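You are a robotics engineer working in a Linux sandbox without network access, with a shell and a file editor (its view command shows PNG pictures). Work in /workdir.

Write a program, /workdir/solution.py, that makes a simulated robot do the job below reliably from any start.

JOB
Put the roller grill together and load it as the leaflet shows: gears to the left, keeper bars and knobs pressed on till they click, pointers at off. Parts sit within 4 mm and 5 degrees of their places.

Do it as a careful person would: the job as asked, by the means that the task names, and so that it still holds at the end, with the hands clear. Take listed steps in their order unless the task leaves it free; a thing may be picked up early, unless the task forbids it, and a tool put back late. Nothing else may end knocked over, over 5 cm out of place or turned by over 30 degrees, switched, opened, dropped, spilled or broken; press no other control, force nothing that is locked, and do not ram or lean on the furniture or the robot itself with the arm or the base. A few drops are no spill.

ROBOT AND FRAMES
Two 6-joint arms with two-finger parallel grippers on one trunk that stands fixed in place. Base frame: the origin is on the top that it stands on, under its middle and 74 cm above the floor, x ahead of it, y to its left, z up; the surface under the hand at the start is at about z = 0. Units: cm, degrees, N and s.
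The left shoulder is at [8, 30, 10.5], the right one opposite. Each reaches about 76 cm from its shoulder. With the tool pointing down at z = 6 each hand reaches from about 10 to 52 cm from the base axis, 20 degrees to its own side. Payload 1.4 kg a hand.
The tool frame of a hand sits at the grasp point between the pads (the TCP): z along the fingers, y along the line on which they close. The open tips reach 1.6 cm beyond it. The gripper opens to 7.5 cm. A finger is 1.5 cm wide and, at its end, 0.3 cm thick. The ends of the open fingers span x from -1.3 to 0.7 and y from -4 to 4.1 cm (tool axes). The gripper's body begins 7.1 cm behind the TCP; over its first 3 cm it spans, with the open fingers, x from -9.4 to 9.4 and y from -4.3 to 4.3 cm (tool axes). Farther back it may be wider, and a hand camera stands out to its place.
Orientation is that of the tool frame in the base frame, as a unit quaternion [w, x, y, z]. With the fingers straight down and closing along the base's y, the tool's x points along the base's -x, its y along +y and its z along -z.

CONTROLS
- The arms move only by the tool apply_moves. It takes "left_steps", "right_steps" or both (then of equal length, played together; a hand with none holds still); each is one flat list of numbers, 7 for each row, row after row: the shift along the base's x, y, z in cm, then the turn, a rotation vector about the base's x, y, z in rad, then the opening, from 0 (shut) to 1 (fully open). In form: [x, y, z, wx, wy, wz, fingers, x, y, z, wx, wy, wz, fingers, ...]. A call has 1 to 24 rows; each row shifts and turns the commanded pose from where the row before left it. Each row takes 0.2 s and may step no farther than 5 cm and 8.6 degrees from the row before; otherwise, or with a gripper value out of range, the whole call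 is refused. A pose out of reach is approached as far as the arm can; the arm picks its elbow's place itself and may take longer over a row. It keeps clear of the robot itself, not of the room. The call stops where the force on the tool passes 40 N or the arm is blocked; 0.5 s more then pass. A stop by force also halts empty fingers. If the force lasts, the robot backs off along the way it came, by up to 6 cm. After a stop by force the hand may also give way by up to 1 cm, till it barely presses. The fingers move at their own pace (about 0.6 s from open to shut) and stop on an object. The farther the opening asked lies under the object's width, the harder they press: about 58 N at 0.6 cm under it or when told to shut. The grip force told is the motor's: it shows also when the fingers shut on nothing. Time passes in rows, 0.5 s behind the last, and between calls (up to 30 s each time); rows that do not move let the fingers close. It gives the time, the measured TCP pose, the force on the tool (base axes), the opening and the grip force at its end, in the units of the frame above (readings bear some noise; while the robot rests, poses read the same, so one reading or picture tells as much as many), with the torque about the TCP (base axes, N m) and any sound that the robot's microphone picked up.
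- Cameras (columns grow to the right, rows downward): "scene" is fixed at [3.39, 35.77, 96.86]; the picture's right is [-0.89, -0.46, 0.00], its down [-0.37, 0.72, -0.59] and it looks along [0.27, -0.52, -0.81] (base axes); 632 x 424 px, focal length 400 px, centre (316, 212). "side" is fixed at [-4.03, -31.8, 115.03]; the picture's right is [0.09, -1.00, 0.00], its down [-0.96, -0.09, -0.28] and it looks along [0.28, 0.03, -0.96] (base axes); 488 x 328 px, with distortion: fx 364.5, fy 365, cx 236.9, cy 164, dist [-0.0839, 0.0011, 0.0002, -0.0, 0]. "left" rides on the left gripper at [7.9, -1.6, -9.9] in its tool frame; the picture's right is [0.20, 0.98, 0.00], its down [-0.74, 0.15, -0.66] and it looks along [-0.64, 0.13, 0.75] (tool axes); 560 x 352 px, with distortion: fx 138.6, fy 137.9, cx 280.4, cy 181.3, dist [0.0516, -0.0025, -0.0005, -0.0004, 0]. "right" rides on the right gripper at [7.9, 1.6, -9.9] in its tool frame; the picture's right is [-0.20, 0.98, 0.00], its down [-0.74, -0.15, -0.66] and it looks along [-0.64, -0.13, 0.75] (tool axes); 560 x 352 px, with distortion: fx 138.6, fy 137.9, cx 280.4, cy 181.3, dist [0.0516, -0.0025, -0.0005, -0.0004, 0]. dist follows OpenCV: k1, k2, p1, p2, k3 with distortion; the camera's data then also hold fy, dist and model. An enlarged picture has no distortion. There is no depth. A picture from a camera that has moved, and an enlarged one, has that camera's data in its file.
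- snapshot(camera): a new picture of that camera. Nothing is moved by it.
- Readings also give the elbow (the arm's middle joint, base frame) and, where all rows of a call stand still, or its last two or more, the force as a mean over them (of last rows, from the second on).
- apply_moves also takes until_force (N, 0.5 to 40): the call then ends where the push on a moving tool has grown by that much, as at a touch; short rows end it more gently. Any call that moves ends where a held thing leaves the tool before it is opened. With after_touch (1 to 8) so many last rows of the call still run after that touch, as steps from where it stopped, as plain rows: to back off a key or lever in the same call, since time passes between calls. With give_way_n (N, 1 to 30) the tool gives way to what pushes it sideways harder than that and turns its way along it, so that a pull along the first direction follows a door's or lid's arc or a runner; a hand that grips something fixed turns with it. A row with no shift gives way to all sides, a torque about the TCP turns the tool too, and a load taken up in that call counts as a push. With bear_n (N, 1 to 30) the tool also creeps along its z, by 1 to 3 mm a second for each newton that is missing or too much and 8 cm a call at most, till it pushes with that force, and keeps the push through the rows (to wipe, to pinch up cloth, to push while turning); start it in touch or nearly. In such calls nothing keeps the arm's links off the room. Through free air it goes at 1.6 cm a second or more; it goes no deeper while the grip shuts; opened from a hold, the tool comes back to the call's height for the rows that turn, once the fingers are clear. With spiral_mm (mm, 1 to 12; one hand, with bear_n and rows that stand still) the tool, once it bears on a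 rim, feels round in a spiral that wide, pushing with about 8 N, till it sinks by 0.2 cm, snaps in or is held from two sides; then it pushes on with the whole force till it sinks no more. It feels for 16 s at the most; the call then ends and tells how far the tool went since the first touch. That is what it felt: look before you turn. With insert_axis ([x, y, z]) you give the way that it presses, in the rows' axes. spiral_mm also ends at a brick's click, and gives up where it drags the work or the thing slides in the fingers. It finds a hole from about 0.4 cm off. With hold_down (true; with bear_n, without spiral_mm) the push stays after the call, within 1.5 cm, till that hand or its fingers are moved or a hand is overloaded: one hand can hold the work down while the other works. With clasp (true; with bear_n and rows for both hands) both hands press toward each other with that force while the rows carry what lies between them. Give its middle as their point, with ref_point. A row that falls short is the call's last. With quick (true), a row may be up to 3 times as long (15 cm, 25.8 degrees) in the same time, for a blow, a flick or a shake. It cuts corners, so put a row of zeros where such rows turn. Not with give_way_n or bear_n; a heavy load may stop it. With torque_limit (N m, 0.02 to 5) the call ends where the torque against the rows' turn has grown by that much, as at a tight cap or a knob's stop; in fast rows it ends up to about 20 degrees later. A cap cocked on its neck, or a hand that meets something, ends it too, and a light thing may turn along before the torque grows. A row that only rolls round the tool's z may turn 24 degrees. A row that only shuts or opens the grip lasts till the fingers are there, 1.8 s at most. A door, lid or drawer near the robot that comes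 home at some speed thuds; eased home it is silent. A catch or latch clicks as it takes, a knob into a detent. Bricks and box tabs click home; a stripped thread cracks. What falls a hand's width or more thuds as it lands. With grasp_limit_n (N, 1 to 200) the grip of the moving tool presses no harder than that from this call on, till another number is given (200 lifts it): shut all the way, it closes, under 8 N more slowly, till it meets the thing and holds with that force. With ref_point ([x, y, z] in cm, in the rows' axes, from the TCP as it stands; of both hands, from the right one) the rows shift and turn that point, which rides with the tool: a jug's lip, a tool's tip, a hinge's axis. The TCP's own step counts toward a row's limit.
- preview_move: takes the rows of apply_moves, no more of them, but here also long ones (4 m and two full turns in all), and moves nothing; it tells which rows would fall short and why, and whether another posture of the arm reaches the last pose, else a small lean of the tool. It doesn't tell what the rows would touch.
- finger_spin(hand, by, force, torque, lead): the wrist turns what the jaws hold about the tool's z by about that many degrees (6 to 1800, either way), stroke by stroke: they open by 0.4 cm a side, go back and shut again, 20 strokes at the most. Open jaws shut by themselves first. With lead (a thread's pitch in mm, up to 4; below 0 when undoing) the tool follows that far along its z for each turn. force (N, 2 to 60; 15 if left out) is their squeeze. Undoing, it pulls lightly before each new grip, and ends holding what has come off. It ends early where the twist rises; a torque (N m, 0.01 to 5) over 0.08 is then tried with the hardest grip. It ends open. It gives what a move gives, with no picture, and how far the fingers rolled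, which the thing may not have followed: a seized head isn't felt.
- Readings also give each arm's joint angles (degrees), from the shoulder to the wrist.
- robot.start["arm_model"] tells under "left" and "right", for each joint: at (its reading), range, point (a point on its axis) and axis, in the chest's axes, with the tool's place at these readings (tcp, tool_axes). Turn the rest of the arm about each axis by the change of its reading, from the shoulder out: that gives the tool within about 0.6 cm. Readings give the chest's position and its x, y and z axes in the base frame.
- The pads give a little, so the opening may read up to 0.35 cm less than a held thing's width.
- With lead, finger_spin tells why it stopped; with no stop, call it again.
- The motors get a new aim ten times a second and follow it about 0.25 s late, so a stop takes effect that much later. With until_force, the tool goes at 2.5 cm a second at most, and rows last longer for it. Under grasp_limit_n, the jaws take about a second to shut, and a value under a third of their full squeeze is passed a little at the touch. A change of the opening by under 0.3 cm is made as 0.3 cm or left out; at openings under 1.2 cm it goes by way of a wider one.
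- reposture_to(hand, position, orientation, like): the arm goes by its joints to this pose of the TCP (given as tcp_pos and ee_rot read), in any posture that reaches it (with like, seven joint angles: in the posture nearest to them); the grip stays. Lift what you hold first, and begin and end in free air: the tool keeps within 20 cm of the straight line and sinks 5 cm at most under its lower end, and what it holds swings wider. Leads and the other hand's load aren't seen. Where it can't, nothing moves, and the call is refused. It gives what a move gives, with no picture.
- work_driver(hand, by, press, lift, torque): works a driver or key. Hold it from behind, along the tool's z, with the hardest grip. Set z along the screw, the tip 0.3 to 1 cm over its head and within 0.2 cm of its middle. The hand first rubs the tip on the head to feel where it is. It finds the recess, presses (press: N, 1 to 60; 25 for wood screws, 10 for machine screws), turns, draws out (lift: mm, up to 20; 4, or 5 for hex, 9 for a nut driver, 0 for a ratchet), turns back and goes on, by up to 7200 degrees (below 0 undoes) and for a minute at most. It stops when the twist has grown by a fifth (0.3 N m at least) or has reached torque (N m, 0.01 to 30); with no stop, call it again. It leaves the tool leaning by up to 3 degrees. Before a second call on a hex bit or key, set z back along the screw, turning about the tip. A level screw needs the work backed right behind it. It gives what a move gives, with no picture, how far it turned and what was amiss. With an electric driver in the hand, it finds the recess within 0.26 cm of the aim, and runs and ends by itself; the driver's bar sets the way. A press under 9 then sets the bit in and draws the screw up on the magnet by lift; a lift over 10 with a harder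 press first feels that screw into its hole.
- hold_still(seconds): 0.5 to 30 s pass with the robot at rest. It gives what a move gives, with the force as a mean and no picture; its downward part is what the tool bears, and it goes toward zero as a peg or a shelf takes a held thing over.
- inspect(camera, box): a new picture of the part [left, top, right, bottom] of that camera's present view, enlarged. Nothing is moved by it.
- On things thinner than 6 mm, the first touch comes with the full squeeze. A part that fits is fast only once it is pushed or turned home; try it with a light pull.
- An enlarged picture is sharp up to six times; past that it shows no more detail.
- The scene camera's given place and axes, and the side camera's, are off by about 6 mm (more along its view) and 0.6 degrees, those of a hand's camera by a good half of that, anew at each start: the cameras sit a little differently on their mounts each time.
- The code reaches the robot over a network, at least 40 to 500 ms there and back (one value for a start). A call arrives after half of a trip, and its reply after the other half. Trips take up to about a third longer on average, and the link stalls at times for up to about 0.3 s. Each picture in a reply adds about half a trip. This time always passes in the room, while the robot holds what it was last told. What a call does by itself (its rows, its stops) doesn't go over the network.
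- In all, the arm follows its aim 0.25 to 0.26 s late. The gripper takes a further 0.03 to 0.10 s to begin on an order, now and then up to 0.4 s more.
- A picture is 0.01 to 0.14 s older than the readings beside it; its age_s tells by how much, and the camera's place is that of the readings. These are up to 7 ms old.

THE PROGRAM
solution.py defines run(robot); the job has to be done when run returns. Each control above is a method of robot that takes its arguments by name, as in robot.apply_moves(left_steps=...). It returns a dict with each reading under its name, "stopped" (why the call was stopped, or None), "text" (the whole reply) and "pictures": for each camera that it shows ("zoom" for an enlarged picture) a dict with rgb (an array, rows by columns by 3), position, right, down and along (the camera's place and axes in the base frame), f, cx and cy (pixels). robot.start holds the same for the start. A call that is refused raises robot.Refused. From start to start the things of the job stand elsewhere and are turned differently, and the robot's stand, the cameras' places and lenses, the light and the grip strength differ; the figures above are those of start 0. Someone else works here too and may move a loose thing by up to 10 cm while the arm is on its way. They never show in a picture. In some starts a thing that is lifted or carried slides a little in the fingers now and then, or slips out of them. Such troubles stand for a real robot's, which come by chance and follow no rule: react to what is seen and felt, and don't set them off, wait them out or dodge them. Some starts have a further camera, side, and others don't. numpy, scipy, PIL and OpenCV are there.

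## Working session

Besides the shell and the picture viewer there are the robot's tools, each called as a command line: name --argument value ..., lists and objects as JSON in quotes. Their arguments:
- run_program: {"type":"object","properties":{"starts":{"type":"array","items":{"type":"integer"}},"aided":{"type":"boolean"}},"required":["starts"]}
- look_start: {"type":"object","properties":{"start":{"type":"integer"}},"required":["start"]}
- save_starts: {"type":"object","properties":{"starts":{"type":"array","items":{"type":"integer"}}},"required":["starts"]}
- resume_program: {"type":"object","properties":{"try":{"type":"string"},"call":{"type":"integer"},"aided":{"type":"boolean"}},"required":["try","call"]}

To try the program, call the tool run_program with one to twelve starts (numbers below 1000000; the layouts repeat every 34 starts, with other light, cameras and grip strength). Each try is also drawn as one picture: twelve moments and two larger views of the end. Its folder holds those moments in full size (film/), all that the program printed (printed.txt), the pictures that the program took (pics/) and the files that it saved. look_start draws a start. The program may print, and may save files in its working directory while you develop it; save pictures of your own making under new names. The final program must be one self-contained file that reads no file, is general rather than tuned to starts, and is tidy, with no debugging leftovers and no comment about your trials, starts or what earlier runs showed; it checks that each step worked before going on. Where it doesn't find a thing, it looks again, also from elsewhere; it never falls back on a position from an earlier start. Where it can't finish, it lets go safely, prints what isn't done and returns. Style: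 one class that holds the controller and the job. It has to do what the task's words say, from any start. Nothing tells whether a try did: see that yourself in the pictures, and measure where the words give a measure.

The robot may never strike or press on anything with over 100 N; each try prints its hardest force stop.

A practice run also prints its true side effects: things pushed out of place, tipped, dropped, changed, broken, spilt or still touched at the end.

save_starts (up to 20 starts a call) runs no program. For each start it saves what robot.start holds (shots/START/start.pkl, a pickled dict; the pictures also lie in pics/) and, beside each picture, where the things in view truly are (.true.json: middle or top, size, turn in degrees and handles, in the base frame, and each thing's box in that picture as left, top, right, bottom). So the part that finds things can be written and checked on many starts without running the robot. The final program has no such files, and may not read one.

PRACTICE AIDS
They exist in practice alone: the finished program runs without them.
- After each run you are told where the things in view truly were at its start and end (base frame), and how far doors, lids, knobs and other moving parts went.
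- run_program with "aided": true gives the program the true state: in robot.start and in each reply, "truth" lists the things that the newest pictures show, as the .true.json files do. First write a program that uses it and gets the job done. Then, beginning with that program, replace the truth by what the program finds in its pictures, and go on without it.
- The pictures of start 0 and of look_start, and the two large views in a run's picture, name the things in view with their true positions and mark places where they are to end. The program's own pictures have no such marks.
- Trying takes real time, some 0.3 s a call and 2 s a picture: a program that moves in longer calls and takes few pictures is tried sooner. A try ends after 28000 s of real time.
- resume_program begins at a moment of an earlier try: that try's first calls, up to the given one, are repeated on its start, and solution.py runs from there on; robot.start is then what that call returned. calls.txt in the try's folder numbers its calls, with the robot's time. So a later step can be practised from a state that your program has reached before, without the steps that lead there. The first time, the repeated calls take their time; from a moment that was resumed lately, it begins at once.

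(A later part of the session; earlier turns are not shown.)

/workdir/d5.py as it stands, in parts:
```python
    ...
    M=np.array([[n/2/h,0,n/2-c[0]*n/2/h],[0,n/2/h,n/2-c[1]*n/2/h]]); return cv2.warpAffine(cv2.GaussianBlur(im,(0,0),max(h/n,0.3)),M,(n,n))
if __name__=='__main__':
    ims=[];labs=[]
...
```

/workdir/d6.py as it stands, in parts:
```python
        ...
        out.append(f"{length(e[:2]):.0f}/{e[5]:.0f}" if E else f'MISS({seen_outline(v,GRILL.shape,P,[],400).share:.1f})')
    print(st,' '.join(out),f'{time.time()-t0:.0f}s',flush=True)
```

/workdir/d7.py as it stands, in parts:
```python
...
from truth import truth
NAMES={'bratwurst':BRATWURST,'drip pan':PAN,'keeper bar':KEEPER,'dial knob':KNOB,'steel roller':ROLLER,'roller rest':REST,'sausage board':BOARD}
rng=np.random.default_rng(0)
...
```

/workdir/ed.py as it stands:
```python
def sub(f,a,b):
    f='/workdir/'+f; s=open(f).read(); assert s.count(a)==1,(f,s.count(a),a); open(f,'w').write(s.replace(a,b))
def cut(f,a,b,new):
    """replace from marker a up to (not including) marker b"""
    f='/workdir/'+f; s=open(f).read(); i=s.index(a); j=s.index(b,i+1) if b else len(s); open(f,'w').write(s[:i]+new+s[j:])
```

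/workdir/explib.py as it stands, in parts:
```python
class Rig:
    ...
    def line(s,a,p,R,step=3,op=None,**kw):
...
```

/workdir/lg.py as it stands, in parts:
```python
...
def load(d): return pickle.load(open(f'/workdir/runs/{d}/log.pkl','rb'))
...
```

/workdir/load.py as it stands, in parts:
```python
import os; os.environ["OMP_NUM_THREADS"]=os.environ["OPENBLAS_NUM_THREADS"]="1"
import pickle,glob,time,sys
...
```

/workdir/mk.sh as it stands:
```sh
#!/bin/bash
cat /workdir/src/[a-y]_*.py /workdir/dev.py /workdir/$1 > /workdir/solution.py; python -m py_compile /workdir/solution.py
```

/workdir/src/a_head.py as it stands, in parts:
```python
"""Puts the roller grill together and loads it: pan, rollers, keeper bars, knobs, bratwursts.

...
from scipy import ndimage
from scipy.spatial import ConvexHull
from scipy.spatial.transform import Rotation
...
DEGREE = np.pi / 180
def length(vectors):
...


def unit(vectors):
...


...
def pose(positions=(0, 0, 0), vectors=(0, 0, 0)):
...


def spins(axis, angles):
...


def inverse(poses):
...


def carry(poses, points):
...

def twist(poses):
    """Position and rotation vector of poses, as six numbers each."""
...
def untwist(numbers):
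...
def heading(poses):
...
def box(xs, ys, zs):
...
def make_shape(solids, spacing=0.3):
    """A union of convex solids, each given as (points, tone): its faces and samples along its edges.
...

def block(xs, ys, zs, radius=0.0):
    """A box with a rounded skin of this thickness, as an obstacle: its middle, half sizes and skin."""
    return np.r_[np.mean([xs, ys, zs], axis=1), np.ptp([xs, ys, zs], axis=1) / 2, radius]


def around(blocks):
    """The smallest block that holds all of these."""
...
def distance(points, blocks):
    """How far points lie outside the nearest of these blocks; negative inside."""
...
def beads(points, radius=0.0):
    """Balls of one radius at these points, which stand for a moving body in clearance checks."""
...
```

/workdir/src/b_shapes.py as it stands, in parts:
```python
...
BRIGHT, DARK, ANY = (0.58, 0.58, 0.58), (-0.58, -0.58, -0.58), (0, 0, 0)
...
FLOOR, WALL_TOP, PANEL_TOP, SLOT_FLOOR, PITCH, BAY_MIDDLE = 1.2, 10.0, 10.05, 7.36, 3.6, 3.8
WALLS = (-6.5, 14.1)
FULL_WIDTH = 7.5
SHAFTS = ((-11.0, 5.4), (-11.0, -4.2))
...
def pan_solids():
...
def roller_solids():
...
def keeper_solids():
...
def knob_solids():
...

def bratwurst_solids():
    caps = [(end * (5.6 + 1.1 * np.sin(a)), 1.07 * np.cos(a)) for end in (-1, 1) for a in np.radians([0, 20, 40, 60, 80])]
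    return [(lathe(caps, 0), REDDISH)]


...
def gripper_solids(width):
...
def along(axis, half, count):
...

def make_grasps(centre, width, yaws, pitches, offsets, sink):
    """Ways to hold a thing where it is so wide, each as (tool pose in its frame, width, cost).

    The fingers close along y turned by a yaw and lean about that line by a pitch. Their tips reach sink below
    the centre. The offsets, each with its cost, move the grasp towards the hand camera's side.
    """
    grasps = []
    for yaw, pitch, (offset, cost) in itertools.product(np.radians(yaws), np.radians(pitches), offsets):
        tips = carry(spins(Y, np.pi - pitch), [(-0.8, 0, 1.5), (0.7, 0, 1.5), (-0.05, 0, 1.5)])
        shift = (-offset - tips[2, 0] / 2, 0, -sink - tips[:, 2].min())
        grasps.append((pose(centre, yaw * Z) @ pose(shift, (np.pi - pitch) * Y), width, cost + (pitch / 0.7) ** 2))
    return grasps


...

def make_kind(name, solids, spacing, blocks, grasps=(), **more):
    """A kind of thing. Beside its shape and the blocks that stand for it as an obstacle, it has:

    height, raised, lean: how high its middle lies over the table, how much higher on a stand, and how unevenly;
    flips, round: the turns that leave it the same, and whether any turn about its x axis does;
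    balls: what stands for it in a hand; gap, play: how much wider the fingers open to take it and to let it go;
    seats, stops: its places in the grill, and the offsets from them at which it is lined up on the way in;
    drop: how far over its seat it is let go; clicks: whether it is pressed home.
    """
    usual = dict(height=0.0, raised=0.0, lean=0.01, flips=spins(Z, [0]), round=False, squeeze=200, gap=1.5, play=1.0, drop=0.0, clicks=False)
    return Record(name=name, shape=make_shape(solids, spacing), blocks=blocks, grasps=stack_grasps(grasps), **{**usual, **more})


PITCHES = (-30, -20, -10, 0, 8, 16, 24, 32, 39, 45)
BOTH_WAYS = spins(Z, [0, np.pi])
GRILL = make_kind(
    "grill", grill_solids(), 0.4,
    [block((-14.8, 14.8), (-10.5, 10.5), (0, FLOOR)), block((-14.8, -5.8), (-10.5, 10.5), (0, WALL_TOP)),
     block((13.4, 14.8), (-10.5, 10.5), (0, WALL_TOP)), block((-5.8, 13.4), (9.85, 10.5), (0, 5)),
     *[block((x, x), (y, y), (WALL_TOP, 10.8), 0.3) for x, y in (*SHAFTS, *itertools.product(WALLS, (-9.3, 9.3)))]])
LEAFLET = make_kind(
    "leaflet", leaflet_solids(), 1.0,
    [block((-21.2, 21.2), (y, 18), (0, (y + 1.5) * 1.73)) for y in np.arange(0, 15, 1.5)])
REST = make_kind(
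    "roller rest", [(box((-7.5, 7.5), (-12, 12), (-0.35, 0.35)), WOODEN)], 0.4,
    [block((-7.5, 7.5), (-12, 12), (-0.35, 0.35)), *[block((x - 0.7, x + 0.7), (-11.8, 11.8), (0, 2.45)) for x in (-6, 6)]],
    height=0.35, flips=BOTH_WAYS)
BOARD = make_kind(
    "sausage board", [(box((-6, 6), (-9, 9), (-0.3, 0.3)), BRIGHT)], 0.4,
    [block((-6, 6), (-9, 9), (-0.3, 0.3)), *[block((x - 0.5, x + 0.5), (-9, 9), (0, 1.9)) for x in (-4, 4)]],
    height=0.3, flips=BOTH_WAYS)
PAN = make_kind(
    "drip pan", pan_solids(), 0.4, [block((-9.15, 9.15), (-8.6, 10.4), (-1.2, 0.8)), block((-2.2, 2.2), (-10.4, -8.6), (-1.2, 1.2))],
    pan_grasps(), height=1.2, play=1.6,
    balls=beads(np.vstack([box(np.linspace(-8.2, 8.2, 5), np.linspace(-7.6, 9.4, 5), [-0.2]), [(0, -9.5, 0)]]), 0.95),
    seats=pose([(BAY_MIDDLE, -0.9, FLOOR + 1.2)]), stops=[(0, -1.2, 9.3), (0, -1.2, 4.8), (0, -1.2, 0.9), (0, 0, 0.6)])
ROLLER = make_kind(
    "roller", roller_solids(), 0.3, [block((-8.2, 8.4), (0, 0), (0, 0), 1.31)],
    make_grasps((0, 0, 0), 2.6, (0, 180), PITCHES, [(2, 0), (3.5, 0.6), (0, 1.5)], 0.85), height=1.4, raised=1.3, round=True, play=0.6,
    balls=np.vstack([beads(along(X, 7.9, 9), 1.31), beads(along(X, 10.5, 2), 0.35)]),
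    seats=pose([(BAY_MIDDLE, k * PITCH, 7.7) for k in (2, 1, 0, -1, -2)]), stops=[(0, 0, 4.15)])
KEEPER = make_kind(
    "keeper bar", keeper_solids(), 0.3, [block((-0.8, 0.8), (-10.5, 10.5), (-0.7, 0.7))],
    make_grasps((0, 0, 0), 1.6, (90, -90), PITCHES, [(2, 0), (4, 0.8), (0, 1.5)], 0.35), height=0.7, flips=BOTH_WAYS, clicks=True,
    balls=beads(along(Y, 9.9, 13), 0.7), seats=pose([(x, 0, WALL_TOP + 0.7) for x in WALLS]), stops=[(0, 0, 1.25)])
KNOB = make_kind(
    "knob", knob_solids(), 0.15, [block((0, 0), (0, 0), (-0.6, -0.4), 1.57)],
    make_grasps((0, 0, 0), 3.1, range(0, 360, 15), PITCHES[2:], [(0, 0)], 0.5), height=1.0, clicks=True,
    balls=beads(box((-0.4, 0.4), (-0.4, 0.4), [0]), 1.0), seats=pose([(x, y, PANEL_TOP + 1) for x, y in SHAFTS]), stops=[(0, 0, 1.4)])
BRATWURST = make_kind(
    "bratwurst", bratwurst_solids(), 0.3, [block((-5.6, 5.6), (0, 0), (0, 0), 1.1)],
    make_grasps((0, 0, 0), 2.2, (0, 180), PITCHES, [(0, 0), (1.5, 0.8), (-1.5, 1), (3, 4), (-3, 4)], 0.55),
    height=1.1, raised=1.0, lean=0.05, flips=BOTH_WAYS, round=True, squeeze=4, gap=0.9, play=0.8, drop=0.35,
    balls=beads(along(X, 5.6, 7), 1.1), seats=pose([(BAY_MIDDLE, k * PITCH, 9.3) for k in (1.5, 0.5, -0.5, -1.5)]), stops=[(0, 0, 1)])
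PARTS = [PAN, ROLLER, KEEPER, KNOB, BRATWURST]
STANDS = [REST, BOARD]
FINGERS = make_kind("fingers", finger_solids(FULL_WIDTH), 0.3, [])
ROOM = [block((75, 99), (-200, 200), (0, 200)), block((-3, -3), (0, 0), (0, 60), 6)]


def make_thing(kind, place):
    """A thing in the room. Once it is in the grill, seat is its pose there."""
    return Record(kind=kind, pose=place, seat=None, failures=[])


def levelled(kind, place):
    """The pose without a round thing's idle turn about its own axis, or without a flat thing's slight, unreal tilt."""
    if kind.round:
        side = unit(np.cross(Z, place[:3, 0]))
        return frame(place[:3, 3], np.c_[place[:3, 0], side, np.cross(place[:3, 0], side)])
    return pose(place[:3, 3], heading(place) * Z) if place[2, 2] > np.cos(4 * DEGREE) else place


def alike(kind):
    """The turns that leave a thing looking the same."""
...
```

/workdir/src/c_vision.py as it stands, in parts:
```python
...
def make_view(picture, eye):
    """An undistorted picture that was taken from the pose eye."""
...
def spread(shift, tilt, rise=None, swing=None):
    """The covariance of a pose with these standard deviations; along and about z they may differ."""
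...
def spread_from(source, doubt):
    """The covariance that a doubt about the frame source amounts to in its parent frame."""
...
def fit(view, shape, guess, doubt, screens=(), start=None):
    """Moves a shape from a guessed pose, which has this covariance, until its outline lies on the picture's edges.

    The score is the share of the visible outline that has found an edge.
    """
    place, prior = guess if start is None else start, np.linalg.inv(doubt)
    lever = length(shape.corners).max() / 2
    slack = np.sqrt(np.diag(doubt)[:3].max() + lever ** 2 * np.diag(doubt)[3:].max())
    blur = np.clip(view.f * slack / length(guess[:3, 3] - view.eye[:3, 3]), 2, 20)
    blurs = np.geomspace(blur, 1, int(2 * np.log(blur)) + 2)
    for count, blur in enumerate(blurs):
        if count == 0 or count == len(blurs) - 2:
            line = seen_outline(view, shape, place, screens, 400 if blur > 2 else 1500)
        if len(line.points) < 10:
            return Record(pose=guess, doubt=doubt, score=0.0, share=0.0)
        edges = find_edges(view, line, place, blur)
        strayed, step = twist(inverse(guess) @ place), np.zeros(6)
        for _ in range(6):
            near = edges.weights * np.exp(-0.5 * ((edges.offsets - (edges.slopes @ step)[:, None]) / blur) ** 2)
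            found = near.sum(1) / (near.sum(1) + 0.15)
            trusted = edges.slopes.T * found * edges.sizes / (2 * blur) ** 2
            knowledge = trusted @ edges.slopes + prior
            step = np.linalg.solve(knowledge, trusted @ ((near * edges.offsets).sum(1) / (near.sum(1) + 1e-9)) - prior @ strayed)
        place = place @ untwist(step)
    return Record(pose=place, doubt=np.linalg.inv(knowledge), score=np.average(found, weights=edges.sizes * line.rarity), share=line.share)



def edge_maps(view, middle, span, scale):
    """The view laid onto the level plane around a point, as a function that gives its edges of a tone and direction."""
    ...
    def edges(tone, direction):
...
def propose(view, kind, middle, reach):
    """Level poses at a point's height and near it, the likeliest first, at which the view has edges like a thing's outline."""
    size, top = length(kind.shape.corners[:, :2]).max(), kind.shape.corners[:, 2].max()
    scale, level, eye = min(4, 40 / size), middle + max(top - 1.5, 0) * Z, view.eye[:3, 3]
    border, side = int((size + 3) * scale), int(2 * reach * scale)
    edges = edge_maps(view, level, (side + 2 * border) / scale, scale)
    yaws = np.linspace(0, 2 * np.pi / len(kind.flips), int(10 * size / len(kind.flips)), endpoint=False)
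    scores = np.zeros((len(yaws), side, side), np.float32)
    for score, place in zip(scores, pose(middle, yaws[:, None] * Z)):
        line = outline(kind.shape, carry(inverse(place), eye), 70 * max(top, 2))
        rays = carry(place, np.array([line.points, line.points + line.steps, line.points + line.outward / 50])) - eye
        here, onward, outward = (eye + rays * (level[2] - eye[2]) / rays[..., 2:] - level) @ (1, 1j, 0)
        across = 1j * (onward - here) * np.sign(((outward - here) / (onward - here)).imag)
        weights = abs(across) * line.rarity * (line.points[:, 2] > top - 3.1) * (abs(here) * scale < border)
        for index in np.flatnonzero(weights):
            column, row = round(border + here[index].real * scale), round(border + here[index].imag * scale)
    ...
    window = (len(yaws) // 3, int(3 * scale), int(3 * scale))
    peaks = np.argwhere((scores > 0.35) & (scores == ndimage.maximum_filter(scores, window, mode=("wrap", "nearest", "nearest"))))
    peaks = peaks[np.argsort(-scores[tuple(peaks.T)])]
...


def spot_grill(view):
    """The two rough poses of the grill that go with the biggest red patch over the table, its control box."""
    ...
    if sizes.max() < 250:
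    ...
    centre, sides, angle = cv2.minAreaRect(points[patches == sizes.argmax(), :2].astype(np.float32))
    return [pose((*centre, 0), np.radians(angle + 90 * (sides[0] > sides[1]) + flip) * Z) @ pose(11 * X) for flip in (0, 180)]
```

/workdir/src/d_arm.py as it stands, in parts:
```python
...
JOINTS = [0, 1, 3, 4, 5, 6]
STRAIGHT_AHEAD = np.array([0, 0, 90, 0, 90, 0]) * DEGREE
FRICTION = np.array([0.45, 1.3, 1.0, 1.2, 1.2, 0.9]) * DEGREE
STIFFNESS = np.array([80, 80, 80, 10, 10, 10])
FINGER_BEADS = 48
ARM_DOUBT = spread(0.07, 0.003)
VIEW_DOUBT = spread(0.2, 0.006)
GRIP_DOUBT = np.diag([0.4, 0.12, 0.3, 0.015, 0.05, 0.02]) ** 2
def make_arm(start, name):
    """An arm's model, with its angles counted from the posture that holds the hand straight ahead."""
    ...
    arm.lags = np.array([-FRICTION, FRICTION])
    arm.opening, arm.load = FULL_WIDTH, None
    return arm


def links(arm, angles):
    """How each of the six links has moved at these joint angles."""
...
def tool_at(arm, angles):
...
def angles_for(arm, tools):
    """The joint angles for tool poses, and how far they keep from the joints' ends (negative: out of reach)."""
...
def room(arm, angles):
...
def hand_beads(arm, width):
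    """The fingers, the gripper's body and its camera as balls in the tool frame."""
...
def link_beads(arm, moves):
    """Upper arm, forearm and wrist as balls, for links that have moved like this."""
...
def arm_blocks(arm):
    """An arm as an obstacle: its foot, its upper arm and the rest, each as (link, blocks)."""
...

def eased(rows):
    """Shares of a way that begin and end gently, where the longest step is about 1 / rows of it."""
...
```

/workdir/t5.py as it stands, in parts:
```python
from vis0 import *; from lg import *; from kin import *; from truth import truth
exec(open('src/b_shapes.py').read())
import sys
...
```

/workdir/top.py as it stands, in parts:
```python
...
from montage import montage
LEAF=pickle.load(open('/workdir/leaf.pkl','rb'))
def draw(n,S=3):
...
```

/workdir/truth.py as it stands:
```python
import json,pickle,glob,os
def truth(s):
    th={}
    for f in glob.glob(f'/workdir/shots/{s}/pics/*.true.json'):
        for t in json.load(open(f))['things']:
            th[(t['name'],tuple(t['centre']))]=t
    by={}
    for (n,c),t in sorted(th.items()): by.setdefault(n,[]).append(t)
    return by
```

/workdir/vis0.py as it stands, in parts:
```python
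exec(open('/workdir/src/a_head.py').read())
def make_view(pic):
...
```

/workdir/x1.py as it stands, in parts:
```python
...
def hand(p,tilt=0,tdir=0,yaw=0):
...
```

```bash
cd /workdir && python - <<'E'
from ed import sub,cut
f='src/b_shapes.py'
cut(f,'def make_grasps','def make_kind','''def make_grasps(centre, yaws, pitches, offsets, sink):
    """Ways to hold a thing near a point, each as (tool pose in its frame, cost).

    The fingers close along y turned by a yaw and lean about that line by a pitch. Their tips reach sink below
    the centre. The offsets, each with its cost, move the grasp towards the hand camera's side.
    """
    grasps = []
    for yaw, pitch, (offset, cost) in itertools.product(np.radians(yaws), np.radians(pitches), offsets):
        tips = carry(spins(Y, np.pi - pitch), [(-0.8, 0, 1.5), (0.7, 0, 1.5), (-0.05, 0, 1.5)])
        shift = (-offset - tips[2, 0] / 2, 0, -sink - tips[:, 2].min())
        grasps.append((pose(centre, yaw * Z) @ pose(shift, (np.pi - pitch) * Y), cost + (pitch / 0.7) ** 2))
    return grasps


def pan_grasps():
    """By the handle, or at a higher cost by a wall."""
    grasps = make_grasps((0, -9.43, 0), (0, 180), (-10, -5, 0, 5, 10, 20, 30, 40), [(0, 0), (1.2, 0.2), (-1.2, 0.2)], 0.6)
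    for centre, yaw in (((-9.05, 0.9, 0), 90), ((9.05, 0.9, 0), 90), ((0, 10.3, 0), 0)):
        grasps += make_grasps(centre, (yaw, yaw + 180), (-15, 0, 15, 30), [(0, 2), (4, 3), (-4, 3)], 0.55)
    return grasps


''')
cut(f,'def make_kind','PITCHES =','''def make_kind(name, solids, spacing, blocks, grasps=(), **more):
    """A kind of thing. Beside its shape, its grasps and the blocks that stand for it as an obstacle, it has:

    height, raised, lean: how high its middle lies over the table, how much higher on a stand, and how unevenly;
    flips, round: the turns that leave it the same, and whether any turn about its x axis does;
    turns: the turns that are hard to tell apart from afar; balls: what stands for it in a hand;
    width, gap, play: how wide it is between the fingers, and how much wider they open to take it and to let it go;
    seats, stops: its places in the grill, and the offsets from them at which it is lined up on the way in;
    drop: how far over its seat it is let go; clicks: whether it is pressed home; slack: how far off its seat it may end.
    """
    usual = dict(height=0.0, raised=0.0, lean=0.01, flips=spins(Z, [0]), turns=spins(Z, [0]), round=False, squeeze=200,
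                 gap=1.5, play=1.0, drop=0.0, clicks=False, slack=0.45)
    return Record(name=name, shape=make_shape(solids, spacing), blocks=blocks, grasps=np.array([tool for tool, _ in grasps]),
                  costs=np.array([cost for _, cost in grasps]), **{**usual, **more})


''')
cut(f,'PAN = make_kind','PARTS =','''PAN = make_kind(
    "drip pan", pan_solids(), 0.4, [block((-9.15, 9.15), (-8.6, 10.4), (-1.2, 0.8)), block((-2.2, 2.2), (-10.4, -8.6), (-1.2, 1.2))],
    pan_grasps(), height=1.2, width=2.0, play=1.6, slack=0.3,
    balls=beads(np.vstack([box(np.linspace(-8.2, 8.2, 5), np.linspace(-7.6, 9.4, 5), [-0.2]), [(0, -9.5, 0)]]), 0.95),
    seats=pose([(BAY_MIDDLE, -0.9, FLOOR + 1.2)]), stops=[(0, -1.2, 9.3), (0, -1.2, 4.8), (0, -1.2, 0.9), (0, 0, 0.5)])
ROLLER = make_kind(
    "roller", roller_solids(), 0.3, [block((-8.2, 8.4), (0, 0), (0, 0), 1.31)],
    make_grasps((0, 0, 0), (0, 180), PITCHES, [(2, 0), (3.5, 0.6), (0, 1.5)], 0.85),
    height=1.4, raised=1.3, turns=BOTH_WAYS, round=True, width=2.6, play=0.6,
    balls=np.vstack([beads(along(X, 7.9, 9), 1.31), beads(along(X, 10.5, 2), 0.35)]),
    seats=pose([(BAY_MIDDLE, k * PITCH, 7.7) for k in (2, 1, 0, -1, -2)]), stops=[(0, 0, 4.15)])
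KEEPER = make_kind(
    "keeper bar", keeper_solids(), 0.3, [block((-0.8, 0.8), (-10.5, 10.5), (-0.7, 0.7))],
    make_grasps((0, 0, 0), (90, -90), PITCHES, [(2, 0), (4, 0.8), (0, 1.5)], 0.35), height=0.7, flips=BOTH_WAYS, width=1.6, clicks=True,
    balls=beads(along(Y, 9.9, 13), 0.7), seats=pose([(x, 0, WALL_TOP + 0.7) for x in WALLS]), stops=[(0, 0, 1.35)])
KNOB = make_kind(
    "knob", knob_solids(), 0.15, [block((0, 0), (0, 0), (-0.6, -0.4), 1.57)],
    make_grasps((0, 0, 0), range(0, 360, 15), PITCHES[2:], [(0, 0)], 0.5),
    height=1.0, turns=spins(Z, np.radians(range(0, 360, 20))), width=3.1, clicks=True,
    balls=beads(box((-0.4, 0.4), (-0.4, 0.4), [0]), 1.0), seats=pose([(x, y, PANEL_TOP + 1) for x, y in SHAFTS]), stops=[(0, 0, 1.5)])
BRATWURST = make_kind(
    "bratwurst", bratwurst_solids(), 0.3, [block((-5.6, 5.6), (0, 0), (0, 0), 1.1)],
    make_grasps((0, 0, 0), (0, 180), PITCHES, [(0, 0), (1.5, 0.8), (-1.5, 1), (3, 4), (-3, 4)], 0.55),
    height=1.1, raised=1.0, lean=0.05, flips=BOTH_WAYS, round=True, squeeze=4, width=2.2, gap=0.9, play=0.8, drop=0.35, slack=0.3,
    balls=beads(along(X, 5.6, 7), 1.1), seats=pose([(BAY_MIDDLE, k * PITCH, 9.3) for k in (1.5, 0.5, -0.5, -1.5)]), stops=[(0, 0, 1)])
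''')
sub(f,'''    height=0.35, flips=BOTH_WAYS)''','''    height=0.35, flips=BOTH_WAYS)''')
cut(f,'def make_thing','def levelled','''def make_thing(kind, place, score=1.0):
    """A thing in the room, with the score of its latest sighting. Once it is in the grill, seat is its pose there."""
    return Record(kind=kind, pose=place, score=score, seat=None)


def overlap(first, second):
    """Whether two things would fill the same space."""
    if any(thing.kind.name in (REST.name, BOARD.name) for thing in (first, second)):
        return False
    return any(distance(carry(inverse(a.pose) @ b.pose, b.kind.balls[:, :3]), a.kind.blocks).min() < 0.6
               for a, b in ((first, second), (second, first)))


def offset(kind, place, goal):
    """The shift and the turn by which a thing misses a goal, as far as they make a difference."""
    return min((twist(inverse(goal) @ place @ flip) * (1, 1, 1, not kind.round, 1, 1) for flip in kind.flips),
               key=lambda numbers: abs(numbers[5]))


''')
f='src/a_head.py'
sub(f,'''def block(xs''','''def covered(shape, riders):
    """A shape with other shapes on it, each as (shape, pose), that do nothing but hide its edges."""
    planes = [faces @ inverse(place) - (0, 0, 0, 0.2) for rider, place in riders for faces in rider.planes]
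    balls = [np.c_[carry(place, rider.balls[:, :3]), rider.balls[:, 3] + 0.3] for rider, place in riders]
    return Record(**{**vars(shape), "planes": shape.planes + planes, "balls": np.vstack([shape.balls, *balls])})


def block(xs''')
f='src/c_vision.py'
sub(f,'''share=line.share)



def''','''share=line.share)


def''')
sub(f,'scores > 0.35','scores > 0.22')
sub(f,'''flip in (0, 180)]
''','''flip in (0, 180)]


''')
f='src/d_arm.py'
sub(f,'''def eased(rows):''','''def backed_off(tools, rise):
    """Tool poses that are drawn back by so much, along the steepest way up that lies in the plane of the fingers."""
    return pose(rise * unit(Z - tools[..., 2:3, 1] * tools[..., :3, 1])) @ tools


def leaned_back(arm, angles, rise):
    """The joint angles after the shoulder alone has raised the hand by so much."""
    return angles - np.eye(6)[1] * rise / max(length(tool_at(arm, angles)[:2, 3] - arm.points[0, :2]), 20)


def eased(rows):''')
sub(f,'arm.opening, arm.load = FULL_WIDTH, None','arm.opening, arm.load, arm.views = FULL_WIDTH, None, []')
E
cat > src/e_move.py <<'E'
# ---------------------------------------------------------------- the controller and the job

LIFT = 3.5
RELAY_COST = 5
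HOPELESS = 60
Setback = RuntimeError


def require(condition, trouble):
    if not condition:
        raise Setback(trouble)


class GrillBuilder:
    """Moves the arms, keeps track of what the hand cameras have seen, and does the job."""

    def __init__(self, robot):
        self.robot = robot
        self.random = np.random.default_rng(0)
        self.arms = [make_arm(robot.start, name) for name in ("left", "right")]
        self.grill = make_thing(GRILL, pose(35 * X))
        self.things, self.tried, self.clicked, self.trouble = [], [], False, None
        self.unseen = [block((17, 75), (-200, 200), (0, 11.5)), block((47, 75), (-200, 200), (0, 18)), block((55, 75), (-200, 200), (0, 28))]
        self.note(robot.start)
        for arm in self.arms:
            arm.aim = arm.angles.copy()

    def attempt(self, step, *arguments):
        """Runs a step and tells whether it worked."""
        try:
            step(*arguments)
        except Setback as trouble:
            self.trouble = trouble
            return False
        return True

    def other(self, arm):
        return self.arms[arm is self.arms[0]]

    def forget(self, thing):
        self.things = [other for other in self.things if other is not thing]

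    def loose(self, *kinds):
        return [thing for thing in self.things if thing.seat is None and any(thing.kind is kind for kind in kinds)]

    def seated(self, *kinds):
        return [thing for thing in self.things if thing.seat is not None and any(thing.kind is kind for kind in kinds)]

    # ------------------------------------------------------------ moving

    def note(self, reply):
        self.reply = reply
        self.clicked |= any(line.startswith("heard") and ("snap" in line or "click" in line) for line in reply["text"].split("\n"))
        for arm in self.arms:
            arm.readings = arm.signs * (np.radians(reply[f"{arm.name}_joint angles"])[JOINTS] - STRAIGHT_AHEAD)
            arm.angles = arm.readings + arm.offsets
            arm.hand = tool_at(arm, arm.angles)
            arm.width = reply[f"{arm.name}_width"]
            if arm.load:
                arm.load.pose = arm.hand @ arm.load.grip

    def send(self, arm, aims, **options):
        """Commands these joint readings one after the other; false if the robot stopped on the way."""
        rows = []
        for aim in aims:
            first, last = tool_at(arm, np.array([arm.aim, aim]))
            count = int(max(length(last[:3, 3] - first[:3, 3]) / 4.5, length(twist(inverse(first) @ last)[3:]) / 0.14)) + 1
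            tools = tool_at(arm, np.linspace(arm.aim, aim, count + 1))
            rows += list(np.c_[np.diff(tools[:, :3, 3], axis=0), twist(tools[1:] @ inverse(tools[:-1]))[:, 3:]])
            arm.aim = aim
        steps = np.c_[rows, np.full(len(rows), arm.opening / FULL_WIDTH)]
        for part in np.array_split(steps, (len(steps) + 23) // 24):
            self.note(self.robot.apply_moves(**{f"{arm.name}_steps": part.ravel().tolist()}, **options))
            if self.reply["stopped"]:
                arm.aim = arm.readings
                break
        if arm.load and ("left the tool" in str(self.reply["stopped"]) or arm.width < arm.load.width - 0.7):
            thing, arm.load = arm.load, None
            self.forget(thing)
            raise Setback(f"the {thing.kind.name} slipped out of the fingers")
        return not self.reply["stopped"]

    def drive(self, arm, path):
        """Leads the joints through these angles, aiming past each by the lag that its friction causes."""
        aims, reached, ways = [arm.aim], arm.angles, np.zeros(6)
        for angles in path:
            moving = np.abs(angles - reached) > 0.07 * DEGREE
            ways = np.where(moving, np.sign(angles - reached), ways)
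            reached = np.where(moving, angles, reached)
            aim = np.clip(angles - arm.offsets + np.where(ways > 0, arm.lags[1], arm.lags[0]), *arm.limits)
            aims.append(np.where(moving, aim, aims[-1]))
        require(self.send(arm, aims[1:]), f"the {arm.name} arm met something")
        for lags, way in zip(arm.lags, (-1, 1)):
            seen = way * np.clip(way * (arm.aim - arm.readings), -0.5 * FRICTION, 3 * FRICTION)
            lags += 0.8 * (ways == way) * (seen - lags)

    def miss(self, arm, angles):
        """How far the hand is from where these angles would put it."""
        return length(twist(inverse(arm.hand) @ tool_at(arm, angles)) * (1, 1, 1, 8, 8, 8))

    def slide(self, arm, tool, pace):
        """Moves the hand straight to a pose, by at most pace cm in a row."""
        way = twist(inverse(arm.hand) @ tool)
        path, spare = angles_for(arm, arm.hand @ untwist(eased(length(way * (1, 1, 1, 15, 15, 15)) / pace)[:, None] * way))
        require(spare.min() > -3 * DEGREE, f"the {arm.name} arm is at the end of its reach")
        self.drive(arm, path)

    def lift(self, arm, rise):
        """Raises the hand in a straight line as far as it reaches, and for the rest by the shoulder alone."""
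        rises = rise * eased(rise / 0.9)
        path, spare = angles_for(arm, pose(rises[:, None] * Z) @ arm.hand if arm.load else backed_off(arm.hand, rises[:, None]))
        count = np.cumprod(spare > 0).sum()
        start, risen = (path[count - 1], rises[count - 1]) if count else (arm.angles, 0)
        self.drive(arm, [*path[:count], *(leaned_back(arm, start, height - risen) for height in rises[count:])])

    def steer(self, arm, grip, goal, tolerance, tries):
        """Brings a frame that rides with the hand to a pose whose z is the way in.

        Small misses are made up by shoulder and wrist alone, which place the hand more finely than the other joints.
        """
        def misses(angles):
            return twist(inverse(goal) @ tool_at(arm, angles) @ grip) * (1, 1, 0.6, 3, 3, 10)

        fine = np.eye(6)[[1, 3, 4, 5]]
        for _ in range(tries):
            miss = misses(arm.angles)
            if length(miss) < tolerance:
                break
            slopes = (misses(arm.angles + 1e-4 * fine) - miss) / 1e-4
            angles = arm.angles - np.linalg.lstsq(slopes.T, miss, rcond=None)[0] @ fine
            if length(misses(angles)) < 0.7 * tolerance and np.abs(angles - arm.angles).max() < 3 * DEGREE and room(arm, angles) > 0:
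                self.drive(arm, np.linspace(arm.angles, angles, 3)[1:])
            else:
                self.slide(arm, goal @ inverse(grip), 0.7)

    def bear(self, arm, point, force):
        """Pushes straight down through a point with about this force, by the give of the joints; false if it is stopped."""
        rise = carry(tool_at(arm, arm.angles + 1e-4 * np.eye(6)) @ inverse(arm.hand), point)[:, 2] - point[2]
        gives = -force * rise / 1e-4 / 100 / STIFFNESS
        return self.send(arm, np.linspace(arm.aim, arm.readings + gives + FRICTION * np.tanh(gives / FRICTION), 6)[1:])

    def set_fingers(self, arm, opening, force=200):
        arm.opening = min(opening, FULL_WIDTH)
        self.send(arm, [arm.aim], grasp_limit_n=force)

    def clearance(self, arm, angles, opening, load=None, ignored=None):
        """For stacked joint angles: where the beads of hand, load and arm are, and how far from any obstacle."""
        balls = hand_beads(arm, opening)
        if load:
            balls = np.vstack([balls, np.c_[carry(load.grip, load.kind.balls[:, :3]), load.kind.balls[:, 3]]])
        moves, as_read = links(arm, angles), links(arm, angles - arm.offsets)
        points, radii = carry(moves[5] @ arm.tool, balls[:, :3]), balls[:, 3]
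        own = np.min([distance(carry(inverse(as_read[link]) @ as_read[5] @ arm.tool, balls[:, :3]), blocks)
                      for link, blocks in arm_blocks(arm)[:2]], axis=0)
        limbs, radius = link_beads(arm, moves)
        points = np.concatenate([points, limbs], axis=-2)
        gaps = points[..., 2].copy()
        gaps[..., :len(radii)] = np.minimum(gaps[..., :len(radii)], own)
        other = self.other(arm)
        obstacles = [(np.eye(4), ROOM + self.unseen)]
        obstacles += [(links(other, other.angles)[link], blocks) for link, blocks in arm_blocks(other)]
        obstacles += [(thing.pose, thing.kind.blocks) for thing in self.things if thing is not load and thing is not ignored]
        for place, blocks in obstacles:
            local = carry(inverse(place), points.reshape(-1, 3)).reshape(points.shape)
            near = distance(local, [around(blocks)]) < 8
            gaps[near] = np.minimum(gaps[near], distance(local[near], blocks))
        return points, gaps - np.r_[radii, np.full(limbs.shape[-2], radius)]

    def route(self, arm, goal, margin):
        """A curve of joint angles to the goal that keeps off all obstacles, or None."""
        shares = np.r_[0, eased(22)]
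        weights = np.c_[(1 - shares) ** 3, 3 * shares * (1 - shares) ** 2, 3 * shares ** 2 * (1 - shares), shares ** 3]
        for scatter in (0, 0.1, 0.2, 0.3, 0.3, 0.45, 0.45, 0.6, 0.6, 0.9, 0.9, 1.2, 1.2):
            knots = np.tile(np.linspace(arm.angles, goal, 4), (20 if scatter else 1, 1, 1))
            knots[:, 1:3] += scatter * self.random.normal((0, -0.7, -0.2, 0.3, 0, 0), (0.4, 0.6, 0.6, 0.7, 0.4, 0.6), (len(knots), 2, 6))
            knots[:, 1:3] = np.clip(knots[:, 1:3], *(arm.limits + arm.offsets))
            curves = weights @ knots
            points, gaps = self.clearance(arm, curves, arm.opening, arm.load)
            leaving, nearing = (gaps[:, [end]] - 0.3 + 0.25 * length(points - points[:, [end]]) for end in (0, -1))
            clear = (gaps > np.minimum(margin, np.minimum(leaving, nearing))).all((1, 2))
            if clear.any():
                return curves[np.where(clear, length(np.diff(points, axis=1)).sum((1, 2)), np.inf).argmin()]
        return None

    def travel(self, arm, goals):
        """Takes the arm to the first of these postures to which there is a free way."""
        curves = (self.route(arm, goal, margin) for margin in (3, 1.2) for goal in goals)
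        curve = next((curve for curve in curves if curve is not None), None)
        require(curve is not None, f"there is no free way for the {arm.name} arm")
        tools = tool_at(arm, curve)
        steps = twist(inverse(tools[:-1]) @ tools[1:])
        rows = np.r_[0, np.cumsum(np.maximum(length(steps[:, :3]) / 4, length(steps[:, 3:]) / 0.125) + 1e-6)]
        legs = int(rows[-1] / 14) + 1
        for leg in range(legs):
            marks = (leg + eased(rows[-1] / legs)) * rows[-1] / legs
            self.drive(arm, np.transpose([np.interp(marks, rows, angles) for angles in curve.T]))
        for _ in range(2):
            if self.miss(arm, curve[-1]) > 0.8:
                self.drive(arm, curve[-1:])

    def park(self, arm):
        """Folds an arm up, turned away from the other one."""
        angles = np.array([np.sign(arm.points[0, 1]) * 35, -15, 5, 65, 0, 0]) * DEGREE
        if self.miss(arm, angles) > 4:
            self.travel(arm, [angles])

    def hover(self, arm, tool):
        """Takes the hand to a pose a little above this one."""
        self.park(self.other(arm))
        angles, spare = angles_for(arm, pose(np.outer((4, 0, 1), Z)) @ tool)
        goals = np.array([angles[0], leaned_back(arm, angles[1], 4), angles[2]])[spare > 0]
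        self.travel(arm, goals[self.clearance(arm, goals, arm.opening, arm.load)[1].min(1) > 0])

E
cat > src/f_see.py <<'E'
    # ------------------------------------------------------------ looking

    def look_from_above(self, arm, target, reach):
        """Takes the hand camera to a steep view of a point, unlike its earlier ones."""
        self.park(self.other(arm))
        count = 4000
        slants = self.random.normal(0, 0.45, (count, 3)) * (1, 1, 0)
        ranges = reach * self.random.uniform(0.8, 1.2, count)
        asides = self.random.normal(0, (0.22, 0.1, 0), (count, 3))
        sights = pose(target, slants) @ spins(Z, self.random.uniform(-np.pi, np.pi, count)) @ pose(ranges[:, None] * Z, np.pi * X)
        angles, spare = angles_for(arm, sights @ pose(vectors=asides + 0.17 * Y) @ pose(-arm.mount[:3, 3]))
        costs = 4 * length(slants) ** 2 + 3 * np.abs(np.log(ranges / reach)) + length(asides * (2, 5, 0)) ** 2 + 0.3 * length(angles - arm.angles)
        costs += sum(3 * np.exp(-length((angles - past) * (2, 2, 2, 1.5, 1.5, 1)) ** 2) for past in arm.views[-8:])
        goals = angles[[index for index in np.argsort(costs) if spare[index] > 4 * DEGREE][:200]]
        self.travel(arm, goals[self.clearance(arm, goals, arm.opening, arm.load)[1].min(1) > 4][:3])
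        arm.views.append(arm.angles)

    def look_near(self, target, reach):
        """Takes the camera of the nearer free arm to a view of a point, and gives that arm."""
        for arm in sorted(self.arms, key=lambda arm: length(arm.points[0] - target)):
            if not arm.load and self.attempt(self.look_from_above, arm, target, reach):
                return arm
        raise self.trouble

    def picture(self, arm, points):
        """A view from the hand camera that is enlarged to show these points."""
        eye, lens = arm.hand @ arm.mount, self.robot.start["pictures"][arm.name]
        local = carry(inverse(eye), points)
        flat = np.clip(local[:, :2] / np.maximum(local[:, 2:], 0.1), -2, 2)
        pixels = (lens["cx"], lens["cy"]) + lens["f"] * flat * (1 + lens["dist"][0] * length(flat)[:, None] ** 2)
        size = np.array(lens["rgb"].shape[1::-1])
        low, high = np.clip([pixels.min(0) - 6, pixels.max(0) + 6], 0, size)
        half = np.maximum((high - low) / 2, size / 10)
        middle = np.clip((low + high) / 2, half, size - half)
        reply = self.robot.inspect(camera=arm.name, box=np.r_[middle - half, middle + half].round().astype(int).tolist())
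        view = make_view(reply["pictures"]["zoom"], eye)
        view.screens = [(make_shape(gripper_solids(arm.width), 20), arm.hand, 0.25)]
        return view

    def best_fit(self, view, shape, guess, doubt, screens, tries, enough=0.75):
        """The best of several fits, which begin at the guess and at likely poses around it."""
        best = fit(view, shape, guess, doubt, screens)
        for count in range(1, tries):
            if best.score > enough or best.score < 0.6 * count / tries:
                break
            start = guess @ untwist(self.random.multivariate_normal(np.zeros(6), doubt))
            best = max(best, fit(view, shape, guess, doubt, screens, start), key=lambda item: item.score)
        return best

    def screens(self, *ignored):
        """All known things but these, as what may hide something else."""
        return [(thing.kind.shape, thing.pose, 0.15) for thing in self.things if not any(thing is other for other in ignored)]

    def grill_shape(self):
        return covered(GRILL.shape, [(thing.kind.shape, thing.seat) for thing in self.seated(*PARTS)])

    def move_grill(self, place):
        self.grill.pose = place
        for thing in self.seated(*PARTS):
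            thing.pose = place @ thing.seat

    # ------------------------------------------------------------ calibrating the arms on the grill

    def calibrate(self):
        """Learns how each arm differs from its model, from views of its fingers and of the grill.

        For each arm the state holds the joints' offsets, the camera's offset on its mount and the foot's shift;
        then come the grill's x, y and heading.
        """
        errors = np.r_[np.array([1, 0.7, 0.7, 3, 2, 2]) * DEGREE, 0.3, 0.3, 0.4, [0.4 * DEGREE] * 3, 1, 1, 0.2]
        self.state, self.state_doubt = np.zeros(33), np.diag(np.r_[errors, errors, 0, 0, 0]) ** 2
        for arm in self.arms:
            self.park(arm)
        for arm in self.arms:
            good = 0
            for count in range(16):
                if good < 6 and self.attempt(self.look_from_above, arm, self.grill.pose[:3, 3] + 6 * Z, 35 if self.things else 40):
                    if count < 2:
                        self.learn_from_fingers(arm)
                    good += self.learn_from_grill(arm, self.picture(arm, self.grill_bounds(6 if good else 28)))
            require(good >= 3, f"the {arm.name} camera can't make out the grill")

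    def grill_bounds(self, margin):
        return carry(self.grill.pose, GRILL.shape.corners + np.sign(GRILL.shape.corners) * (margin, margin, 0))

    def own_state(self, arm, states):
        return states[..., 15:30] if arm is self.arms[1] else states[..., :15]

    def learn_from_fingers(self, arm):
        view = self.picture(arm, carry(arm.hand, FINGERS.shape.corners))
        view.screens = [(make_shape([(box((-9, 0.8), (-8, 8), (-9, -4.6)), DARK)], 20), arm.hand, 0)]
        self.learn(view, FINGERS.shape, lambda states: inverse(arm.given_mount @ untwist(self.own_state(arm, states)[..., 6:12])),
                   (self.state, self.state_doubt), spread(0.02, 0.001), 0.5)

    def learn_from_grill(self, arm, view):
        """Fits the grill where it was, or else where its red box shows; false if neither works."""
        def grill_poses(states):
            return pose(states[..., 30:] * (1, 1, 0), states[..., 30:] * (0, 0, 1))

        def predict(states):
            own = self.own_state(arm, states)
            hands = pose(own[..., 12:] - arm.shift) @ tool_at(arm, arm.readings + own[..., :6])
            return inverse(hands @ arm.given_mount @ untwist(own[..., 6:12])) @ grill_poses(states)

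        beliefs = [(self.state, self.state_doubt)] if self.things else []
        beliefs += [(np.r_[self.state[:30], place[:2, 3], heading(place)], block_diag(self.state_doubt[:30, :30], np.diag([2, 2, 0.08]) ** 2))
                    for place in spot_grill(view)]
        for belief in beliefs:
            if self.learn(view, self.grill_shape(), predict, belief, spread_from(inverse(predict(belief[0])), ARM_DOUBT), 0.68):
                self.things = self.things or [self.grill]
                self.move_grill(grill_poses(self.state))
                return True
        return False

    def learn(self, view, shape, predict, belief, noise, enough):
        """A Kalman update from a fit of a shape, whose pose before the camera follows from the state by predict."""
        def slopes(state):
            return twist(inverse(predict(state)) @ predict(state + 1e-5 * np.eye(len(state)))).T / 1e-5

        prior, doubt = belief
        expected = slopes(prior) @ doubt @ slopes(prior).T + noise
        found = self.best_fit(view, shape, view.eye @ predict(prior), 3 * expected, (), 40, enough + 0.05)
        seen, state = inverse(view.eye) @ found.pose, prior
        surprise = twist(inverse(predict(prior)) @ seen)
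        if found.score < enough or found.share < 0.4 or surprise @ np.linalg.solve(expected + found.doubt, surprise) > 60:
            return False
        for _ in range(3):
            slope = slopes(state)
            gain = doubt @ slope.T @ np.linalg.inv(slope @ doubt @ slope.T + found.doubt + noise)
            state = prior + gain @ (twist(inverse(predict(state)) @ seen) + slope @ (state - prior))
        self.state, self.state_doubt = state, doubt - gain @ slope @ doubt
        for arm in self.arms:
            own = self.own_state(arm, state)
            arm.offsets, arm.mount, arm.shift = own[:6], arm.given_mount @ untwist(own[6:12]), own[12:]
        self.note(self.reply)
        return True

    # ------------------------------------------------------------ finding things

    def find_grill(self):
        """Looks where the grill stands now, and gives the view that shows it."""
        self.state_doubt[30:, 30:] += np.diag([0.3, 0.3, 0.015]) ** 2
        for count in range(6):
            arm = self.look_near(self.grill.pose[:3, 3] + 6 * Z, 32 + 2 * count)
            view = self.picture(arm, self.grill_bounds(8 + 4 * count))
            if self.learn_from_grill(arm, view):
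                return view
        raise Setback("the grill can't be made out")

    def find_leaflet(self):
        """Finds the leaflet that stands behind the grill, so that the arms can keep off it; the table lies evenly about it."""
        guess = pose((52, self.grill.pose[1, 3] + 4, 0), -np.pi / 2 * Z)
        for _ in range(6):
            view = self.picture(self.look_near(carry(guess, 8 * Z), 45), carry(guess, LEAFLET.shape.corners * (1.7, 1.3, 1.2)))
            found = self.best_fit(view, LEAFLET.shape, guess, np.diag([6, 4, 0.2, 0.006, 0.006, 0.05]) ** 2, self.screens(), 80, 0.84)
            if found.score > 0.76 and found.share > 0.5:
                self.things.append(make_thing(LEAFLET, found.pose))
                self.table = block((-6, 74), found.pose[1, 3] + (-60, 60), (-50, 50))
                self.unseen = [block((0, 75), (-200, 200), (0, 4))]
                return
        raise Setback("the leaflet can't be made out, so the arms can't keep off it")

    def missing(self, kind):
        return len(kind.seats) - len(self.loose(kind)) - len(self.seated(kind))

    def search(self, kinds, first=(), least=0):
        """Surveys these spots and then the whole table, till it has taken so many views and all things of these kinds are known."""
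        spots = box((26, 54), self.table[1] + np.array([-38, 0, 38]), [0])[[0, 3, 4, 1, 2, 5]]
        spots = [*first, *spots, *(np.tile(spots, (2, 1)) + self.random.uniform(-10, 10, (12, 3)) * (1, 1, 0))]
        for count, spot in enumerate(spots):
            if count >= least and not any(map(self.missing, kinds)):
                break
            self.attempt(self.survey, spot, 30 if count < len(first) else 40)

    def survey(self, spot, reach):
        """Looks at the table around a spot and brings the list of loose things up to date."""
        view = self.picture(self.look_near(spot, reach), spot + box((-20, 20), (-20, 20), [0]))
        view.screens += self.screens(*self.loose(*PARTS, *STANDS))
        for kinds, least in ((PARTS, 0.75), (STANDS, 0.45)):
            finds = []
            for kind in (kind for kind in kinds if len(self.seated(kind)) < len(kind.seats)):
                for thing in self.loose(kind):
                    found = self.fit_on_table(view, kind, thing.pose, 0.5)
                    if found.share > least and found.score < 0.6:
                        self.forget(thing)
                for height in {kind.height, kind.height + kind.raised}:
                    fits = [self.fit_on_table(view, kind, guess, 0.35) for guess in propose(view, kind, spot + height * Z, 22)[:10]]
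                    finds += [make_thing(kind, levelled(kind, found.pose), found.score) for found in fits
                              if found.score > kind.sure and found.share > least and distance(found.pose[:3, 3], [self.table]) < 0]
            self.sort_in(kinds, finds)
            view.screens += [(thing.kind.shape, thing.pose, 0.2) for thing in self.loose(*kinds)]

    def fit_on_table(self, view, kind, guess, shift, screens=(), rise=0.25):
        doubt = spread(shift, kind.lean, rise, shift / length(kind.shape.corners).max())
        return self.best_fit(view, kind.shape, guess, doubt + spread_from(inverse(guess) @ view.eye, VIEW_DOUBT), screens, 8)

    def sort_in(self, kinds, finds):
        """Of the known loose things and new finds, keeps the best seen that go together."""
        finds = sorted(finds + self.loose(*kinds), key=lambda thing: -thing.score)
        for thing in finds:
            self.forget(thing)
        for thing in finds:
            if self.missing(thing.kind) and not any(overlap(thing, other) for other in self.loose(*kinds)):
                self.things.append(thing)

    # ------------------------------------------------------------ looking closely

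    def sight_loose(self, arm, thing, first):
        """Measures a thing that lies under the hand; at the first look also which way round it lies, and its neighbours."""
        kind = thing.kind
        view = self.picture(arm, carry(thing.pose, kind.shape.corners + (4 if first else 2) * np.sign(kind.shape.corners) * (1, 1, 0)))
        neighbours = [other for other in self.loose(*PARTS) if other is not thing
                      and distance(carry(inverse(other.pose), arm.hand[:3, 3] * (1, 1, 0)), other.kind.blocks) < 8]
        for item in [*neighbours, thing] if first else [thing]:
            guesses = item.pose @ (item.kind.turns if first and item is thing else np.eye(4)[None])
            shift, rise = (0.5, 0.15 + item.kind.raised / 2) if first else (0.15, 0.1)
            found = max((self.fit_on_table(view, item.kind, guess, shift, self.screens(item), rise) for guess in guesses),
                        key=lambda found: found.score)
            seen = found.score > item.kind.sure - 0.08 and found.share > 0.3
            if seen:
                item.pose = levelled(item.kind, found.pose)
        if not seen:
            self.forget(thing)
        require(seen, f"the {kind.name} isn't where it was seen")

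    def sight_load(self, arm, view):
        """Measures how the held thing lies in the fingers, between which it can slide and swivel."""
        thing = arm.load
        guess = untwist(twist(thing.grip @ inverse(thing.ideal)) * (1, 0, 1, 0, 1, 0)) @ thing.ideal
        for scale in (1, 3):
            doubt = GRIP_DOUBT * np.square((scale, 1, scale, 1, scale, 1))
            found = self.best_fit(view, thing.kind.shape, arm.hand @ guess, spread_from(inverse(guess), doubt), self.screens(thing), 8)
            if found.score > 0.58 and found.share > 0.2:
                thing.pose, thing.grip = found.pose, inverse(arm.hand) @ found.pose
                return
        raise Setback(f"the {thing.kind.name} doesn't lie in the fingers as it should")

    def sight_grill(self, view, shift):
        """Measures where the grill stands for this posture of the arm."""
        guess = pose(self.grill.pose[:3, 3] * (1, 1, 0), heading(self.grill.pose) * Z)
        doubt = spread(shift, 0, 0, shift / 20) + spread_from(inverse(guess) @ view.eye, VIEW_DOUBT)
        found = self.best_fit(view, self.grill_shape(), guess, doubt, self.screens(self.grill, *self.seated(*PARTS)), 8)
        require(found.score > 0.66, "the grill isn't where it was seen")
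        self.move_grill(found.pose)

    def sight_seat(self, arm, seat, shift):
        """Measures the held thing and the grill in one picture, and gives the thing's offset from its seat."""
        thing, bounds = arm.load, carry(self.grill.pose, seat[:3, 3] + box((-9, 9), (-9, 9), [0]))
        view = self.picture(arm, np.vstack([carry(thing.pose, thing.kind.shape.corners), bounds, *[self.grill_bounds(0)] * (shift > 0.3)]))
        self.sight_load(arm, view)
        self.sight_grill(view, shift)
        return offset(thing.kind, thing.pose, self.grill.pose @ seat)

    def check_seat(self, view, thing):
        """Checks that a thing which was let go sits in its seat."""
        kind, goal = thing.kind, self.grill.pose @ thing.seat
        found = self.best_fit(view, kind.shape, goal, spread(0.25, 0.02, 0.2, 0.3 / length(kind.shape.corners).max()), self.screens(thing), 8)
        error = offset(kind, found.pose, goal)
        require(found.score > 0.58, f"the {kind.name} doesn't show in its place")
        thing.pose = found.pose
        require(length(error[:3]) < kind.slack and length(error[3:]) < 4 * DEGREE, f"the {kind.name} doesn't sit in its place")

E
cat > src/g_plan.py <<'E'
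    # ------------------------------------------------------------ choosing arm and grasp

    def reach_costs(self, arm, tools, rise):
        """What it costs to bring the hand down to these poses from so high above, and the joint angles on the way."""
        angles, spare = angles_for(arm, np.stack([backed_off(tools, share * rise) for share in (0, 0.5, 1)], axis=-3))
        spare = spare.min(-1) / DEGREE
        costs = 3 * np.exp(-np.maximum(spare, 0) / 5) + 10 * np.maximum(2 - spare, 0)
        costs += (np.arccos(np.clip(-tools[..., 2, 2], -1, 1)) / 0.8) ** 2 + (tools[..., 2, 1] / 0.35) ** 2
        return np.where(spare > 0, costs, np.inf), angles

    def stations(self, arm, thing, place, grasps, rise, gap):
        """For each grasp, the cost and the tool pose of the best way to get at the thing in this place."""
        kind, floor = thing.kind, min(place[2, 3] - thing.kind.height, 0.65)
        tools = place @ alike(kind)[:, None] @ grasps
        tips = carry(tools, box((-0.8, 0.7), np.array([-0.5, 0.5]) * (kind.width + gap + 0.5), [1.45]))
        lack = np.clip(floor - tips[..., 2].min(-1), 0, 0.35)
        tools = backed_off(tools, lack[..., None])
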